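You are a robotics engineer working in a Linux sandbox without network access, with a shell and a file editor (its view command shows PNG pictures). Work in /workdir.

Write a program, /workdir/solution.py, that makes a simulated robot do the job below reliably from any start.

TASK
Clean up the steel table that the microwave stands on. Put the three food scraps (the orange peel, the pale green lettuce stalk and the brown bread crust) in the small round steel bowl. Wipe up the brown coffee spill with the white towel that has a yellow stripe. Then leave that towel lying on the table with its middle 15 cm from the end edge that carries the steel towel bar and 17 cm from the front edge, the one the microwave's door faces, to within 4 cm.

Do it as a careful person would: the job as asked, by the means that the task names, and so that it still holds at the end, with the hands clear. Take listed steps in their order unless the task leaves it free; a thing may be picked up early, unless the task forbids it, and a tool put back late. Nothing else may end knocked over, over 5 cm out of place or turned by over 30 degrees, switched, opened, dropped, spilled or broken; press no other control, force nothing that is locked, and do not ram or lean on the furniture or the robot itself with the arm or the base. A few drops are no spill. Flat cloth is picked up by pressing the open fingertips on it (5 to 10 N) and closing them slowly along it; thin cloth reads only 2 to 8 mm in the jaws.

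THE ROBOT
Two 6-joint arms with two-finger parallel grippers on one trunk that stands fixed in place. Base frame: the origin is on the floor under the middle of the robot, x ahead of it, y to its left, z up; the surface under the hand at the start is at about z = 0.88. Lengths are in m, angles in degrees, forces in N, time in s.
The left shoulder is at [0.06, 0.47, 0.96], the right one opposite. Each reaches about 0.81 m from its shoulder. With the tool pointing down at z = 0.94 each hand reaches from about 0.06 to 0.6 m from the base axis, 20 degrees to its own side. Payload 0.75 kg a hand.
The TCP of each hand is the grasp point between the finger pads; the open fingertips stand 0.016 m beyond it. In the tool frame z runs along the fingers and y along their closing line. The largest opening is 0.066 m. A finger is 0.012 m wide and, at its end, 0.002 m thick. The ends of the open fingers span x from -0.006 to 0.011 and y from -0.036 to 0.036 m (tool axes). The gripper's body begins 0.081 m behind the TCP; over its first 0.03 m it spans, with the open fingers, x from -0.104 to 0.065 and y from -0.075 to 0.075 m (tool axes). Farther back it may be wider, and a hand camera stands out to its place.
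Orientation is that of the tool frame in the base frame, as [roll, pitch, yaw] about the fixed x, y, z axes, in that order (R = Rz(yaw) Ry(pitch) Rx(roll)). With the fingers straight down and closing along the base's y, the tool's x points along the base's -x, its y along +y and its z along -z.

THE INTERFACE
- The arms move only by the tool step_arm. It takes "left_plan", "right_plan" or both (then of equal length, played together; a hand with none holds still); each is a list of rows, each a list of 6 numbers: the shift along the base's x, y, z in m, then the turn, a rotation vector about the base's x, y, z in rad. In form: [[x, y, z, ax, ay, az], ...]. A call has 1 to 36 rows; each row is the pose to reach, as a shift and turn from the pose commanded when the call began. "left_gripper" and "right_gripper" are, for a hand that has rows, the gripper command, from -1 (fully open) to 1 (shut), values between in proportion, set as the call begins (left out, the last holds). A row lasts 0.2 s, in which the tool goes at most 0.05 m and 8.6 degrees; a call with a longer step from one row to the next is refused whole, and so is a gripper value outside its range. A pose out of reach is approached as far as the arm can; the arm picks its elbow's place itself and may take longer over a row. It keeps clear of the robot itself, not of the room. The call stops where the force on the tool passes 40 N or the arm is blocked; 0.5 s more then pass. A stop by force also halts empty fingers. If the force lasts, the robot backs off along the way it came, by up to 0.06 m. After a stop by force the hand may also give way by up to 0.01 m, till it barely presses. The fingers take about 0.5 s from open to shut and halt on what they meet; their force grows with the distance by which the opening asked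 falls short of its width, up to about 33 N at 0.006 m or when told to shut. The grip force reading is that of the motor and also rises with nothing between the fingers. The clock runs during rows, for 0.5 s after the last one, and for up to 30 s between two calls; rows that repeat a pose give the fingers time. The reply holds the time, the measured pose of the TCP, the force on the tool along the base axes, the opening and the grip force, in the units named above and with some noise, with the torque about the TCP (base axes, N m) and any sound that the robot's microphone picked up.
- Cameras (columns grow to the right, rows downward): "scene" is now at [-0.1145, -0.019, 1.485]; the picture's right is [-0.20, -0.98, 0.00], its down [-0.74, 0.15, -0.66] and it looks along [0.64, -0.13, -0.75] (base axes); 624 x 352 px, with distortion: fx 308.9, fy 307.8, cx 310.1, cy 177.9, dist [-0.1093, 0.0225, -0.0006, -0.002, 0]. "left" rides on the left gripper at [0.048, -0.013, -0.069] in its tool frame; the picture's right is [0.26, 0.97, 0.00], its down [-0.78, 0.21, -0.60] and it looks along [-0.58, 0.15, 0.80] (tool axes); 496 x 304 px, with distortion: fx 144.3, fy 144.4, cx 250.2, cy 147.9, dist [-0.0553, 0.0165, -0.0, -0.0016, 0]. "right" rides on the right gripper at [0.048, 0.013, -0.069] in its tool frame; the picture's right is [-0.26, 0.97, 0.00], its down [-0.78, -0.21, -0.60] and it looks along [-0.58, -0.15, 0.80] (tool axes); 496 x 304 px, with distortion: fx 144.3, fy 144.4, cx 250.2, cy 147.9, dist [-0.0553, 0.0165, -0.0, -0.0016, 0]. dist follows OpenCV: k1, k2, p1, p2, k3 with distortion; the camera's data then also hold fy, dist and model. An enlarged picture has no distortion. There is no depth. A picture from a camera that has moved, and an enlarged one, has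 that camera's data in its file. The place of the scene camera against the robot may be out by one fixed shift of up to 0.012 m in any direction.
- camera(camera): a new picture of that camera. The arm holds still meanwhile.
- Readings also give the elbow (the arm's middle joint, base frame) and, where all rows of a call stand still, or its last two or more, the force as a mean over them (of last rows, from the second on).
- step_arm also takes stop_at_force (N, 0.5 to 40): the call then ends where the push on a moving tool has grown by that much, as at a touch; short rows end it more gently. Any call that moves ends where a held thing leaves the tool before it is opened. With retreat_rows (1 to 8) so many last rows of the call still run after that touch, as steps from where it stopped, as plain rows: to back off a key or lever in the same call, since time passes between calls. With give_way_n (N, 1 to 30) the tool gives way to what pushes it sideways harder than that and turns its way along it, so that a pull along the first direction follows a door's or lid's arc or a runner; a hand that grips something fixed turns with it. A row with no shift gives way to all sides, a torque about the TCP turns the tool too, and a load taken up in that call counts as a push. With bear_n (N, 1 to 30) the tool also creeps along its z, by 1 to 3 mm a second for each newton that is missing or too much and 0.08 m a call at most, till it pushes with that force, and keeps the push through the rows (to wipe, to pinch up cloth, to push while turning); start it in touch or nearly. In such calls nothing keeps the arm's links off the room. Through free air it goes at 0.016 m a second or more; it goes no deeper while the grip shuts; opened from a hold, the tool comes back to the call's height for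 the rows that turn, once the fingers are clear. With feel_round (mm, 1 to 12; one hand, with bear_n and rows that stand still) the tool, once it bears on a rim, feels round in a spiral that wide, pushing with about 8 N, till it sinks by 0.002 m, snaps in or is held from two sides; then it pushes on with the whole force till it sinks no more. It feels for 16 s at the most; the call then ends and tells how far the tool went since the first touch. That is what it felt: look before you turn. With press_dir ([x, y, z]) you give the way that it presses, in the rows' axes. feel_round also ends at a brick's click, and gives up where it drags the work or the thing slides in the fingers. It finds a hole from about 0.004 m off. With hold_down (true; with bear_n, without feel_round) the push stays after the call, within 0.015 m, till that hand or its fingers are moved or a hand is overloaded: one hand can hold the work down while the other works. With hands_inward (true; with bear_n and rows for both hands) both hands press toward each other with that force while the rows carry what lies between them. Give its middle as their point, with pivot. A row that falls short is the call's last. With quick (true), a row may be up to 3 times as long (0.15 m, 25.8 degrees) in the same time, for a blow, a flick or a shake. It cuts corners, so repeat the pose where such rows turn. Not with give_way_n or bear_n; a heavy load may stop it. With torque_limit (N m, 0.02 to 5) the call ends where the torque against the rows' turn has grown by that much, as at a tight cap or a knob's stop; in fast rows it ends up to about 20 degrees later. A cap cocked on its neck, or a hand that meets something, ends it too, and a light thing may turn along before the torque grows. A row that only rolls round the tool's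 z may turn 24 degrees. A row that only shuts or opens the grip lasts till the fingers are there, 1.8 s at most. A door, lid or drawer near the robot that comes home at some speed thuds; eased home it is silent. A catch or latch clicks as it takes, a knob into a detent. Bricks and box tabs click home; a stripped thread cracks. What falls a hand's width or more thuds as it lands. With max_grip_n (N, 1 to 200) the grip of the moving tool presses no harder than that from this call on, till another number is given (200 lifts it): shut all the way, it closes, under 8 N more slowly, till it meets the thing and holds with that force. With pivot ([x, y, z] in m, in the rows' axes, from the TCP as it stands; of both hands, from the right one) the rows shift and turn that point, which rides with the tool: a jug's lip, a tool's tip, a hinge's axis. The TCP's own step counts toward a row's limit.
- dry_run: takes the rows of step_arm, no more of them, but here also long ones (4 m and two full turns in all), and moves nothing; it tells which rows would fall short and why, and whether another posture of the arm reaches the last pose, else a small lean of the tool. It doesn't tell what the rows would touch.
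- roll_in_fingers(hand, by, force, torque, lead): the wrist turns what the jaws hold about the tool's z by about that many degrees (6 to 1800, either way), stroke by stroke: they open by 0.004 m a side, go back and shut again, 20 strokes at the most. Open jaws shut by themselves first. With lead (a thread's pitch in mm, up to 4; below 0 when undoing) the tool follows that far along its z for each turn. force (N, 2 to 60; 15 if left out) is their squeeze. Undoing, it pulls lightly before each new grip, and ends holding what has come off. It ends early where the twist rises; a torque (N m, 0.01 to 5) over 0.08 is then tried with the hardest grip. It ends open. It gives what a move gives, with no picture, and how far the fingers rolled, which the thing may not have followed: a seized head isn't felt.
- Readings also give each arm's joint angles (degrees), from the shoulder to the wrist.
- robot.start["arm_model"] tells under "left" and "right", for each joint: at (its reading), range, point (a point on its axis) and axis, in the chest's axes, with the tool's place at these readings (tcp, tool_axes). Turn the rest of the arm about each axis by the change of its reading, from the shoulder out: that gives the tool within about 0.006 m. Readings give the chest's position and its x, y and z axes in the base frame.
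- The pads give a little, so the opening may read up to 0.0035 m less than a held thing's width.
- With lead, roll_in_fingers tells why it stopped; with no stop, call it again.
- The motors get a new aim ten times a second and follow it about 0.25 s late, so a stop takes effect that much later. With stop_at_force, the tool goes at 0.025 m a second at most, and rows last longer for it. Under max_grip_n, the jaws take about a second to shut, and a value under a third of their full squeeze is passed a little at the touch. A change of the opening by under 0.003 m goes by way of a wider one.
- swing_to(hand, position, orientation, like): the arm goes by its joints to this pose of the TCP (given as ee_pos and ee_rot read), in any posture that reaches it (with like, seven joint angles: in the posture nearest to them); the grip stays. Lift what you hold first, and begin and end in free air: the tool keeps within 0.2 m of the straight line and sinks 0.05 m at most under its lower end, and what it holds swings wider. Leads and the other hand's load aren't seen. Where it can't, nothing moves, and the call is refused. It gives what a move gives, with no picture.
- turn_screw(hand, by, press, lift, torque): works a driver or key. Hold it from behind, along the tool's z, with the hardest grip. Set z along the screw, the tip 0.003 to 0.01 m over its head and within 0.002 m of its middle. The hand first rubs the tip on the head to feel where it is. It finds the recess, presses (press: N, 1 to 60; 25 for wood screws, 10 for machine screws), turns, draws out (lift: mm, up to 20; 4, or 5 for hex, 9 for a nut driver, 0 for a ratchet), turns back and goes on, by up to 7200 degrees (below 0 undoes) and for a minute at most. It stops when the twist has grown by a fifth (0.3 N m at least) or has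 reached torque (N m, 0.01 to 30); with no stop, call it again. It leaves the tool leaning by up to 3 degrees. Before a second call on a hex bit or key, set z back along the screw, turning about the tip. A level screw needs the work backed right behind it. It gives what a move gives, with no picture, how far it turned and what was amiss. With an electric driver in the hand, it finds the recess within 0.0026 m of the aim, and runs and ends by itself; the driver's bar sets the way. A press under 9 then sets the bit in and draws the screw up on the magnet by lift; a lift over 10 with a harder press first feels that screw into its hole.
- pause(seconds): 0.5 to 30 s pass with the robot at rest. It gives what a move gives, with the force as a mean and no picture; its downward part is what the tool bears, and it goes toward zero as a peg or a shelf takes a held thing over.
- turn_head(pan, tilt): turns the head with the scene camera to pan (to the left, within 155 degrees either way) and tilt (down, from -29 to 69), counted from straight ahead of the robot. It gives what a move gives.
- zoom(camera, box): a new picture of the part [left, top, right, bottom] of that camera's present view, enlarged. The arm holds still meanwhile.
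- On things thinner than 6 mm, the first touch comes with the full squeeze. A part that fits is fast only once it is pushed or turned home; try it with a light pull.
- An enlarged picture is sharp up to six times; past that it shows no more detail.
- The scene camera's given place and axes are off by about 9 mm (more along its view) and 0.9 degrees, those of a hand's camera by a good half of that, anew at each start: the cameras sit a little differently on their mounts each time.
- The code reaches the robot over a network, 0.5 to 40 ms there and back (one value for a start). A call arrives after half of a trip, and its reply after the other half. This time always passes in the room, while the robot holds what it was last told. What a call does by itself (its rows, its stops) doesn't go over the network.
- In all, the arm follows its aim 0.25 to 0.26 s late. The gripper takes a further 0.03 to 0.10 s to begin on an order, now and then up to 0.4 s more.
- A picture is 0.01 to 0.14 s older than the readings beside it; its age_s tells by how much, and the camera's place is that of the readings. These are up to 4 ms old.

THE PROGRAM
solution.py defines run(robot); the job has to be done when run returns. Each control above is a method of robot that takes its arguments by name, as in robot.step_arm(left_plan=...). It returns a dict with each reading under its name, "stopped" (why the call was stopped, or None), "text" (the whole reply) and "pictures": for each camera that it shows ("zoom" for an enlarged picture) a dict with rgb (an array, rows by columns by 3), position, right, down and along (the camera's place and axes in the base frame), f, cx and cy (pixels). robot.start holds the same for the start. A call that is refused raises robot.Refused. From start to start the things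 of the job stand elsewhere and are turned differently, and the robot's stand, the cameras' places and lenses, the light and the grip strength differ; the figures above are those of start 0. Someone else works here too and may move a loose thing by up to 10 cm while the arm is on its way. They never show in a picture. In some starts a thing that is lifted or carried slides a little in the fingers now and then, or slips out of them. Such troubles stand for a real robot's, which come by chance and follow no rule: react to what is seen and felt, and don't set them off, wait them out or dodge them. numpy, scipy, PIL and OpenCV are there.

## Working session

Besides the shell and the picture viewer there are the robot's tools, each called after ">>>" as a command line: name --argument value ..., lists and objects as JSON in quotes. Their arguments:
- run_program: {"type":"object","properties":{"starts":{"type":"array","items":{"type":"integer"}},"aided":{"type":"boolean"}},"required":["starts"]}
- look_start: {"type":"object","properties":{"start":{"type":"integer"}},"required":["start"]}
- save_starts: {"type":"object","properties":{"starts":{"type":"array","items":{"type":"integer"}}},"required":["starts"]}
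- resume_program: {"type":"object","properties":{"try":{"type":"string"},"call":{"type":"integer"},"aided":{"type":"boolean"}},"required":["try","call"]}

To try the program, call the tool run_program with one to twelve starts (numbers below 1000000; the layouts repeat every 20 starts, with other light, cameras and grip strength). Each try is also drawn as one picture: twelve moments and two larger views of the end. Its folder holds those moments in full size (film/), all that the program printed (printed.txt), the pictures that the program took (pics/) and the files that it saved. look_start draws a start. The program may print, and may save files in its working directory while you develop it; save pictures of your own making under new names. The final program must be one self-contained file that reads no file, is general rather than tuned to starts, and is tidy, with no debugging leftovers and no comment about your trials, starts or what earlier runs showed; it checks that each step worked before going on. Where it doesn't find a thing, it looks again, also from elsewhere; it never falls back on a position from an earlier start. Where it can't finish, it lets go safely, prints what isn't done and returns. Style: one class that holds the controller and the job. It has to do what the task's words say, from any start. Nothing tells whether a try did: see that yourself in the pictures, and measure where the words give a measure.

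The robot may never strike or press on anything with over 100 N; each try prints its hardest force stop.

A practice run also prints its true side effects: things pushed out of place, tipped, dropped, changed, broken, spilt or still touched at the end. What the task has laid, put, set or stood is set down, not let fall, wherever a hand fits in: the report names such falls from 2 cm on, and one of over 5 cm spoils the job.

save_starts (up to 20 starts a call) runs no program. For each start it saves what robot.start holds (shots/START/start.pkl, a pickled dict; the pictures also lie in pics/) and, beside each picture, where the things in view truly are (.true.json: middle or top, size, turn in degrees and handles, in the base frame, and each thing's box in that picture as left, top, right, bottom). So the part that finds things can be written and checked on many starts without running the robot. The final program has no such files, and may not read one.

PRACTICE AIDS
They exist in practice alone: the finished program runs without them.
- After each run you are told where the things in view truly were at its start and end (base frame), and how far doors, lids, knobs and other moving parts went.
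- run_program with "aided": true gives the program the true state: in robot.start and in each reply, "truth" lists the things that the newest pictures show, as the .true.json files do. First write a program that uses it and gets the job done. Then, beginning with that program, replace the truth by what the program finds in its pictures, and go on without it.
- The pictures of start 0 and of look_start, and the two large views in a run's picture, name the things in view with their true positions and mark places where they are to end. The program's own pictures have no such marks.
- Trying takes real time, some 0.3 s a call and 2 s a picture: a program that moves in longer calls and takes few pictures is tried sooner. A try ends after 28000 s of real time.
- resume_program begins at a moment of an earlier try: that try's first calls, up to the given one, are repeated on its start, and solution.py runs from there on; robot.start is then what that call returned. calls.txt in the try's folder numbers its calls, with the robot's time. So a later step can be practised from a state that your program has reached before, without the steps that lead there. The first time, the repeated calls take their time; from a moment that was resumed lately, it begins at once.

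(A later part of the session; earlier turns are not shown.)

>>> resume_program --try "030_start508" --call 153 --aided true

```text
start 508: the program ran to its end; ended at 253 s after 16 calls; force stops 0; side effects: cook towel is still touched; cook towel was laid on the spill, not wiped over it; picture: runs/032_start508/film.png
truly, at the start (base frame, m): orange peel middle [0.404, -0.235, 0.887], turned -167.0 degrees; soup bowl middle [0.304, -0.04, 0.906], turned -156.0 degrees; lettuce stalk middle [0.309, -0.296, 0.888], turned -7.0 degrees; bread crust middle [0.482, -0.102, 0.889], turned -34.0 degrees; yellow-striped bar towel middle [0.348, -0.397, 0.884], its own corners [[0.26, -0.323, 0.881], [0.259, -0.33, 0.883], [0.265, -0.33, 0.884], [0.271, -0.326, 0.885]], 26% lying open; oil bottle lid middle [0.43, 0.53, 1.083], turned -90.0 degrees; hot sauce bottle lid middle [0.5, 0.43, 1.083], turned -90.0 degrees; oil bottle middle [0.43, 0.53, 0.984], turned -90.0 degrees; hot sauce bottle middle [0.5, 0.43, 0.984], turned -90.0 degrees; dip cup middle [0.37, 0.7, 0.898], turned -90.0 degrees; microwave time dial middle [0.563, -0.138, 1.037], turned to 0.0 degrees (shut 0.0, open 330.0); microwave start button middle [0.572, -0.16, 0.929], slid to -0.0 (shut 0.0, open 0.002); dip cup middle [0.37, 0.8, 0.898], turned -90.0 degrees; microwave stop button middle [0.572, -0.116, 0.929], slid to -0.0 (shut 0.0, open 0.002); microwave door middle [0.588, 0.106, 1.031], turned to 0.0 degrees (shut 0.0, open 100.0)
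truly, at the end (base frame, m): orange peel middle [0.314, -0.009, 0.901], turned -122.0 degrees; soup bowl middle [0.304, -0.032, 0.906], turned -150.0 degrees; lettuce stalk middle [0.311, -0.025, 0.916], turned 120.0 degrees; bread crust middle [0.287, -0.046, 0.902], turned -33.0 degrees; yellow-striped bar towel middle [0.344, -0.406, 0.888], its own corners [[0.278, -0.32, 0.881], [0.276, -0.325, 0.883], [0.284, -0.324, 0.884], [0.319, -0.311, 0.893]], 26% lying open; microwave start button middle [0.572, -0.16, 0.929], slid to -0.0 (shut 0.0, open 0.002); oil bottle lid middle [0.43, 0.53, 1.083], turned -90.0 degrees; dip cup middle [0.37, 0.7, 0.898], turned -90.0 degrees; microwave stop button middle [0.572, -0.116, 0.929], slid to -0.0 (shut 0.0, open 0.002); microwave time dial middle [0.563, -0.138, 1.037], turned to 0.0 degrees (shut 0.0, open 330.0); dip cup middle [0.37, 0.8, 0.898], turned -90.0 degrees; oil bottle middle [0.43, 0.53, 0.984], turned -90.0 degrees; dip cup middle [0.37, 0.9, 0.898], turned -90.0 degrees; hot sauce bottle lid middle [0.5, 0.43, 1.083], turned -90.0 degrees
truly, parts that move: microwave time dial turns from 0 (shut) to 330 (open) degrees: 0 at the start, 0 to 0 on the way, 0 at the end; microwave start button slides from 0 (shut) to 2 (open) mm: -0 at the start, -0 to -0 on the way, -0 at the end; microwave stop button slides from 0 (shut) to 2 (open) mm: -0 at the start, -0 to -0 on the way, -0 at the end; microwave door turns from 0 (shut) to 100 (open) degrees: 0 at the start, 0 to 0 on the way, 0 at the end; microwave turntable turns from 0 (shut) to 90 (open) degrees: 0 at the start, 0 to 0 on the way, 0 at the end
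RESULT (0.008, 0, 0) [10.6  0.6 -2.4] w 0.0026
```

```bash
cd /workdir && ls dev && cat dev/build.sh && cat dev/p0_head.py && cat dev/p6_towel.py
```

```text
an2.py
an3.py
an_play.py
base.py
brief.sh
build.sh
col.py
debug_tail.py
drops.sh
ed.py
ends.py
grid.py
log.sh
montage.py
old1
p0_head.py
p1_vision.py
p2_plan.py
p3_motion.py
p4_look.py
p5_scraps.py
p6_towel.py
p7_job.py
pinches.sh
pnp.py
rect.py
t10.py
t11.py
t12.py
t13.py
t14.py
t15.py
t16.py
t17.py
t2.py
t3.py
t4.py
t5.py
t6.py
t7.py
t8.py
t9.py
test_bowl.py
test_hand.py
test_plan.py
test_scene.py
towel_err.py
towel_views.py
truth.py
util.py
vp.py
vp2.py
vp3.py
x_cal.py
x_pinch.py
x_pinch2.py
x_play.py
x_raw.py
x_scraps.py
x_snag.py
#!/bin/bash
cd /workdir; cat dev/p[0-9]_*.py > solution.py
if [ "$1" != final ]; then cat dev/debug_tail.py >> solution.py; [ -n "$1" ] && cat $1 >> solution.py; fi
python3 -m py_compile solution.py && wc -l solution.py
"""Clean the microwave's table: scraps into the bowl, wipe up the spill, lay the towel down."""
import itertools

import cv2
import numpy as np
from scipy.spatial.transform import Rotation

# Places on the table are (u, v): u from the end edge with the towel bar, v from the front edge.
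# A hand's pose is (x, y, z, heading, lean): the fingers lean toward the heading, in degrees,
# and close across it.
TABLE_Z = 0.88
TABLE_SIZE = (0.84, 0.76)
# The table's edges are rounded, so that its flat top, from which u and v count, ends a little inside them.
TOWEL_GOAL = np.array([0.15, 0.17]) - [0.008, 0.002]
TOWEL_SIZE = np.array([0.18, 0.152])
TOWEL_HEIGHT, STRIPE_TO_MIDDLE = 0.005, 0.069
BOWL_RADIUS, BOWL_HEIGHT = 0.069, 0.051
SCRAP_COUNT, SCRAP_HEIGHT = 3, 0.016
DISPLAY_Z = 1.11
# Body, handle and dial of the microwave: corners (u, v, z) of boxes, from its display.
MICROWAVE = np.array([[[-0.052, 0.0, 0.0], [0.44, 0.4, 1.18]],
                      [[0.074, -0.046, 0.94], [0.094, 0.0, 1.125]],
                      [[-0.022, -0.02, 1.015], [0.022, 0.0, 1.06]]])

HANDS = ("left", "right")
UPPER_ARM, FOREARM, WRIST_TO_TCP = 0.306, 0.3, 0.2
# Shoulder and elbow trail their aims, in degrees per metre of reach: by weight, and by friction.
SAG_FROM, SAG, FRICTION_LAG = np.array([0.35, 0.42]), np.array([1.3, 4.5]), np.array([1.9, 1.3])
# How far the hand yields to a newton from below, per square metre of reach.
YIELD = 0.0067
# How far the joints' readings may be off, from the base to the wrist.
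OFFSET_SPREAD = np.radians([0.7, 0.1, 0.1, 3.0, 3.0, 3.0])
FULL_OPENING, RIM_OPENING, LIGHT_GRIP = 0.066, 0.042, 15
PINCH_TRIES = ((8, 0), (10, -1.5), (10, 1.5), (10, -3), (10, 3))  # push in N, roll in degrees
UP, DOWN = np.array([0.0, 0.0, 1.0, 0.0, 0.0]), [0.0, 0.0, -1.0]
HOVER, CARRY_Z, SEARCH_Z, PARK_Z, PARK_RADIUS = 0.035, 0.975, 1.02, 1.17, 0.25
# Balls (x, y, z, radius) in tool axes that fill one shut finger and the gripper's body.
FINGER = np.array([[-0.004, 0.002, 0.014, 0.002], [0.009, 0.002, 0.014, 0.002],
                   [-0.003, 0.004, 0.0, 0.004], [0.007, 0.004, 0.0, 0.004],
                   [0.002, 0.008, -0.018, 0.008], [0.002, 0.011, -0.038, 0.011],
                   [0.002, 0.015, -0.06, 0.015]])
BODY = np.array([[x, y, -0.098, 0.019] for x in (-0.017, 0.017) for y in (-0.058, -0.02, 0.02, 0.058)]
                + [[0.054, 0.0, -0.078, 0.014], [-0.087, 0.0, -0.115, 0.03], [-0.05, 0.0, -0.13, 0.03],
                   [0.0, 0.0, -0.145, 0.04], [0.0, 0.0, -0.2, 0.04]])
CAMERA_BALL = 8


class Trouble(Exception):
    """A step did not work."""


class TableCleaner:
    """Sees, plans, moves and does the job."""

    def __init__(self, robot):
        self.robot = robot
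        self.readings = robot.start
        chest = np.array(robot.start["chest position"])
        self.shoulder = {hand: chest + robot.start["arm_model"][hand]["point"][1] for hand in HANDS}
        self.opening = dict.fromkeys(HANDS, FULL_OPENING)
        self.load = dict.fromkeys(HANDS)
        self.parked = dict.fromkeys(HANDS, False)
        self.lead = {hand: np.zeros(2) for hand in HANDS}
        self.trend = {hand: np.zeros(2) for hand in HANDS}
        self.offsets = {hand: np.zeros(6) for hand in HANDS}
        self.edges = {hand: [] for hand in HANDS}
        self.head_error = np.zeros(6)
        self.corner = self.axes = self.microwave = self.view = None
        self.bowl = self.bowl_home = self.towel = self.towel_side = self.spill = None
        self.scraps, self.in_bowl, self.failed_grasps, self.disputed = [], [], [], []
        self.lined_up = {}
        self.wanted_reach, self.wanted_room, self.delivered, self.failed_pinches = 0.045, 0.03, 0, 0


    # ------------------------------------------------------------------ the towel

    def touch_towel(self, hand, pose):
        """Look at the towel from above, then set the open fingertips on its middle."""
        self.set_opening(hand, FULL_OPENING, max_grip_n=200)
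        over_stripe = -0.045 * self.towel["inward"] - 0.04 * self.unit(pose[3])
        self.travel(hand, pose + np.r_[over_stripe, 0.09, 0, 0], self.towel, 0.012)
        self.check_towel(hand)
        self.follow(hand, [pose + HOVER * UP], 0.02)
        self.settle(hand, pose + HOVER * UP, 0.008)
        self.sink(hand, pose)

    def pinch_towel(self, hand):
        """Press the fingertips on the towel and close them slowly along it."""
        push, roll = PINCH_TRIES[self.failed_pinches % len(PINCH_TRIES)]
        if roll:
            self.play(hand, np.r_[0, 0, 0, np.radians(roll) * self.unit(self.pose(hand)[3]), 0][None])
        self.failed_pinches += 1
        self.set_opening(hand, FULL_OPENING, rows=10, bear_n=push, press_dir=DOWN)
        for opening in (0.05, 0.033, 0.016, 0, 0):
            self.set_opening(hand, opening, rows=3, bear_n=push, press_dir=DOWN)
        self.check_pinch(hand)
        self.failed_pinches -= 1

    def check_pinch(self, hand):
        if not 0.0015 < self.reading(hand, "grip_width") < 0.025:
            raise Trouble("the towel is not between the fingers")

    def towel_stays(self, hand):
        """Raise the hand a little, and tell whether a camera shows that the towel does not come along."""
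        u, v = self.to_table(self.pose(hand))

        def stripes():
            pics = self.zoom((u - 0.16, u + 0.16), (v - 0.15, v + 0.25)), self.picture(hand)
            return [self.find_stripe(pic) for pic in pics]

        before = stripes()
        self.rise(hand, 0.05)
        return any(low and high and np.linalg.norm(low[1] - high[1]) < 0.008 for low, high in zip(before, stripes()))

    def release_towel(self, hand):
        """Open the fingers where they rest, which spreads the fold out again, and shake off what clings to them."""
        self.set_opening(hand, FULL_OPENING, rows=5)
        self.rise(hand, TABLE_Z + 0.08 - self.pose(hand)[2])
        for _ in range(3):
            self.set_opening(hand, 0, rows=3)
            self.set_opening(hand, FULL_OPENING, rows=3)
            if self.towel_stays(hand):
                return
            self.shift(hand, [0, 0, TABLE_Z + 0.09 - self.pose(hand)[2]])

    def slide_towel(self, hand, pose, path):
        """Pinch the towel, slide its middle along a path of (u, v) under light pressure, and let go."""
        pose = pose + np.r_[self.switch_to(hand), 0, 0, 0]
        square = pose[3] - self.wrap(self.towel["turn"] - self.bearing(self.axes[1]), 90)
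        self.touch_towel(hand, pose)
        try:
            self.pinch_towel(hand)
            offset = self.pose(hand)[:2] - self.towel["xy"]
            for places in np.array_split(self.to_base(path) + offset, max(len(path) // 2, 1)):
                height = self.pose(hand)[2]
                self.follow(hand, [np.r_[xy, height, square, pose[4]] for xy in places], 0.016, led=False,
                            bear_n=5, press_dir=DOWN)
                self.check_pinch(hand)
        finally:
            self.release_towel(hand)

    def wipe_path(self, stain):
        """Strokes to and fro over a stain, ending where the towel leaves the spill's place in view."""
        low, high = stain.min(axis=0), stain.max(axis=0)
        spread = max((high[0] - low[0]) / 2 - 0.02, 0.01)
        lanes = np.maximum((low[0] + high[0]) / 2 + spread * np.array([0, 1, -1, 0.5, -0.5, 1, -1, 0]), 0.09)
        near, far = max(low[1] - 0.045, 0.11), high[1] + 0.035
        aside = self.spill[:, 1].min() - 0.115
        if aside < 0.08:
            aside = self.spill[:, 1].max() + 0.115
        return np.array([[u, v] for u in lanes for v in (near, far)] + [[lanes[-1], near], [lanes[-1], aside]])

    def find_towel_again(self):
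        if not self.survey(lambda: self.towel and self.spill is not None):
            raise Trouble("the towel or the spill was not found")

    def wipe_spill(self):
        self.find_towel_again()
        clean, stain = self.clean_tints(), self.spill
        for _ in range(5):
            path = self.wipe_path(stain)
            wiped = self.attempt(self.slide_towel, *self.plan_pinch(path), path)
            self.find_towel_again()
            if wiped:
                stain = self.find_stain(clean)
            if stain is None:
                return
        raise Trouble("coffee is still on the table")

    def lay_towel(self):
        for tolerance in (0.012, 0.022, 0.025, 0.028, 0.031, 0.034):
            if not self.survey(lambda: self.towel):
                raise Trouble("the towel was not found")
            if np.linalg.norm(self.to_table(self.towel["xy"]) - TOWEL_GOAL) < tolerance:
                return
            self.attempt(self.slide_towel, *self.plan_pinch([TOWEL_GOAL]), [TOWEL_GOAL])
        raise Trouble("the towel is not in its place")
```

```bash
cd /workdir && cat dev/p3_motion.py dev/p7_job.py
```

```text
    # ------------------------------------------------------------------ moving

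    def reading(self, hand, name):
        return np.array(self.readings[f"{hand}_{name}"])

    def rotation(self, hand):
        return Rotation.from_euler("xyz", self.reading(hand, "ee_rot"), degrees=True)

    def misreading(self, hand, poses):
        """The shift and turn from where the tool is read to where it is."""
        return self.offsets[hand] @ self.jacobian(hand, poses)

    def pose(self, hand):
        error = np.zeros(6)
        for _ in range(3):
            _, across, fingers = (Rotation.from_rotvec(error[3:]) * self.rotation(hand)).as_matrix().T
            heading = self.bearing(across) - 90
            lean = np.degrees(np.arctan2(fingers[:2] @ self.unit(heading), -fingers[2]))
            pose = np.r_[self.reading(hand, "ee_pos") + error[:3], heading, lean]
            error = self.misreading(hand, pose)
        return self.unwound(hand, pose)

    def play(self, hand, rows, **options):
        """Run rows in as many calls as it takes, and tell why they were stopped, if they were."""
        places, turns = rows[:, :3], Rotation.from_rotvec(rows[:, 3:])
        place, turn = np.zeros(3), Rotation.identity()
        for first in range(0, len(rows), 36):
            part = slice(first, first + 36)
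            plan = np.column_stack([places[part] - place, (turns[part] * turn.inv()).as_rotvec()])
            try:
                self.readings = self.robot.step_arm(**{f"{hand}_plan": plan.tolist()}, **options)
            except self.robot.Refused as refusal:
                raise Trouble(f"a move was refused ({refusal})") from refusal
            if self.readings["stopped"] or "bear_n" in options:
                self.lead[hand], self.trend[hand] = np.zeros(2), np.zeros(2)
            if self.readings["stopped"]:
                return self.readings["stopped"]
            place, turn = places[part][-1], turns[part][-1]
        return None

    @staticmethod
    def in_steps(corners, stride):
        """Points along a line of corners, at most a stride and 6 degrees apart."""
        points = [corners[0]]
        for start, end in zip(corners, corners[1:]):
            count = max(np.linalg.norm((end - start)[:3]) / stride, np.linalg.norm((end - start)[3:]) / 6, 1)
            points.extend(np.linspace(start, end, int(np.ceil(count)) + 1)[1:])
        return np.array(points)

    def leads(self, hand, poses):
        """Shifts and turns by which the aim runs ahead of the poses, for sag and friction in shoulder and elbow."""
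        upper, fore = (np.arctan2(limb[:, 2], np.linalg.norm(limb[:, :2], axis=1))
                       for limb in self.limbs(hand, poses)[:2])
        reaches = np.linalg.norm(poses[1:, :2] - self.shoulder[hand][:2], axis=1)
        angles = [self.lead[hand]]
        for move, reach in zip(np.degrees(np.diff([upper, fore - upper])).T, reaches):
            self.trend[hand] = np.clip(self.trend[hand] + move / 0.7, -1, 1)
            wanted = SAG * (reach - SAG_FROM) + FRICTION_LAG * reach * self.trend[hand]
            limit = 0.6 if len(angles) > 1 else 2.2
            angles.append(angles[-1] + np.clip(wanted - angles[-1], -limit, limit))
        self.lead[hand] = angles[-1]
        leads = (np.radians(angles)[..., None] * self.jacobian(hand, poses)[:, 1:3]).sum(axis=1)
        return np.vstack([leads[1], leads[1:]]) - leads[0]

    def rows_for(self, hand, poses, led):
        aims = (self.leads(hand, poses) if led else 0) - self.misreading(hand, poses)
        frames = Rotation.from_matrix(self.tool_axes(poses).transpose(0, 2, 1))
        turns = Rotation.from_rotvec(aims[:, 3:]) * frames * self.rotation(hand).inv()
        rows = np.hstack([poses[:, :3] + aims[:, :3] - self.reading(hand, "ee_pos"), turns.as_rotvec()])
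        return np.vstack([rows[0] / 2, rows]) if np.linalg.norm(rows[0, 3:]) > 0.08 else rows

    def follow(self, hand, waypoints, stride=0.035, led=True, **options):
        """Move along waypoints, and go on more slowly where only the joints' friction has stopped the arm."""
        self.parked[hand] = False
        for slowdown in (1, 2, 2, 3, 3):
            poses = self.in_steps([self.pose(hand), *waypoints], stride / slowdown)
            stopped = self.play(hand, self.rows_for(hand, poses, led), **options)
            if not stopped:
                return
            self.check_stop(hand, stopped)
            waypoints = poses[np.linalg.norm((poses - self.pose(hand))[:, :3], axis=1).argmin() + 1:]
            if not len(waypoints):
                return
        raise Trouble(f"the {hand} hand is stopped again and again")

    def check_stop(self, hand, stopped):
        """Give up a move that was stopped, unless in free air a stretched arm's friction has read as a push."""
        if "left the tool" in stopped:
            self.load[hand] = None
            raise Trouble(f"what the {hand} hand held slipped out")
        if self.microwave is not None:
            spare, gaps = self.spare_reach(hand, self.pose(hand)), self.gaps(hand, self.pose(hand), self.opening[hand])
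            if spare < 0.09:
                self.wanted_reach = min(self.wanted_reach + 0.005, 0.07)
                if "force" in stopped and min(gaps["furniture"] - 0.015, gaps["table"], gaps["bowl"]) > 0:
                    return
            if gaps["furniture"] < self.wanted_room:
                self.wanted_room += 0.01
        raise Trouble(f"the {hand} hand was stopped ({stopped})")

    def shift(self, hand, by):
        """Move without turning."""
        self.follow(hand, [self.pose(hand) + np.r_[by, 0, 0]], 0.015)

    def settle(self, hand, goal, tolerance):
        """Make up for what the soft joints fall short by; the height matters least."""
        for _ in range(4):
            error = (goal - self.pose(hand))[:3]
            if np.linalg.norm(error * [1, 1, 0.5]) < tolerance:
                return
            self.shift(hand, error * min(0.85, 0.03 / np.linalg.norm(error)))
        if np.linalg.norm((goal - self.pose(hand))[:3]) > 0.02:
            raise Trouble(f"the {hand} hand does not get to its place")

    def rest_pose(self, hand, azimuth):
        """Drawn in close to the shoulder and high, where the arm can swing freely."""
        return np.r_[self.shoulder[hand][:2] + PARK_RADIUS * self.unit(azimuth), PARK_Z, azimuth, 0]

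    def swing(self, hand, start, end):
        return [self.rest_pose(hand, azimuth) for azimuth in np.linspace(start, end, int(abs(end - start) / 17) + 2)]

    def travel(self, hand, goal, target=None, tolerance=0.008):
        """Go to a pose over the table by a free way."""
        start, way = self.pose(hand), []
        if self.parked[hand]:
            way = self.swing(hand, self.azimuth(hand, start), self.azimuth(hand, goal))
            start = way[-1]
        self.follow(hand, way + self.plan_route(hand, start, goal, target), 0.035 if self.load[hand] is None else 0.025)
        self.settle(hand, goal, tolerance)

    def park(self, hand):
        """Draw the arm in and swing it outward, out of the scene camera's view."""
        if self.parked[hand]:
            return
        here = self.pose(hand)
        way = self.swing(hand, self.azimuth(hand, here), 70 if hand == "left" else -70)
        if self.microwave is not None and here[2] < PARK_Z - 0.08:
            way = self.plan_route(hand, here, way[0]) + way[1:]
        self.follow(hand, way)
        self.parked[hand] = True

    def set_opening(self, hand, opening, rows=2, **options):
        self.opening[hand] = opening = float(np.clip(opening, 0, FULL_OPENING))
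        options[f"{hand}_gripper"] = 1 - 2 * opening / FULL_OPENING
        return self.play(hand, np.zeros((rows, 6)), **options)

    def sink(self, hand, pose):
        """Creep down to a pose, or until something bears the hand; tell the height that is left."""
        idle = 0
        for _ in range(25):
            error = (pose - self.pose(hand))[:3]
            if -error[2] < 0.002 or idle >= 9:
                break
            rows = np.zeros((int(np.clip(-error[2] / 0.003, 3, 5)), 6))
            if -error[2] > 0.017 and not idle:
                rows[:, :2] = np.clip(0.7 * error[:2], -0.003, 0.003)
            stopped = self.play(hand, rows, bear_n=3, press_dir=DOWN)
            if stopped:
                self.check_stop(hand, stopped)
            elif (pose - self.pose(hand))[2] - error[2] < 0.0012:
                idle += len(rows)
            else:
                idle = 0
        return self.pose(hand)[2] - pose[2]

    def rise(self, hand, height):
        """Go straight up by about this much."""
        goal = self.pose(hand)[2] + height
        for _ in range(3):
            short = goal - self.pose(hand)[2]
            if short < 0.006:
                return
            self.shift(hand, [0, 0, short + 0.003])

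    # ------------------------------------------------------------------ the job

    def attempt(self, action, hand, *details):
        """Tell whether an action of a hand worked; if not, leave that hand empty and off the table."""
        try:
            action(hand, *details)
        except Trouble as trouble:
            print(f"Looking again, because {trouble}.")
            self.insist(self.free_hand, hand)
            return False
        return True

    def insist(self, action, hand):
        """Do something that the job cannot go on without; if it is stopped, try again from higher up."""
        for _ in range(2):
            try:
                return action(hand)
            except Trouble as trouble:
                print(f"Trying again, because {trouble}.")
                self.play(hand, np.array([[0, 0, 0.012, 0, 0, 0], [0, 0, 0.024, 0, 0, 0]]))
        return action(hand)

    def free_hand(self, hand):
        """Set down the scrap that the hand still holds, open it and lift it off the table."""
        if self.load[hand] is not None and self.holds(hand):
            self.rise(hand, CARRY_Z - self.pose(hand)[2] if self.pose(hand)[2] > TABLE_Z + 0.025 else 0.02)
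            self.set_down(hand, self.plan_relay(hand, hand)[1])
        if self.load[hand] is None and self.opening[hand] == 0:
            self.set_opening(hand, FULL_OPENING, rows=5)
        self.load[hand] = None
        self.rise(hand, TABLE_Z + 0.045 - self.pose(hand)[2])

    def withdraw(self):
        for hand in HANDS:
            try:
                self.insist(self.free_hand, hand)
                self.insist(self.park, hand)
            except Trouble as trouble:
                print(f"The {hand} hand is not clear, because {trouble}.")

    def run(self):
        steps = {"putting the scraps in the bowl": self.clear_scraps, "leaving the bowl in its place": self.return_bowl,
                 "wiping up the spill": self.wipe_spill, "laying the towel in its place": self.lay_towel}
        try:
            self.get_ready()
        except Trouble as trouble:
            print(f"Not done: {', '.join(steps)}, because {trouble}.")
            return
        for name, step in steps.items():
            try:
                if any(load is not None for load in self.load.values()):
                    raise Trouble("a hand still holds a scrap")
                step()
                print(f"Done: {name}.")
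            except Trouble as trouble:
                print(f"Not done: {name}, because {trouble}.")
            self.withdraw()


def run(robot):
    TableCleaner(robot).run()
```

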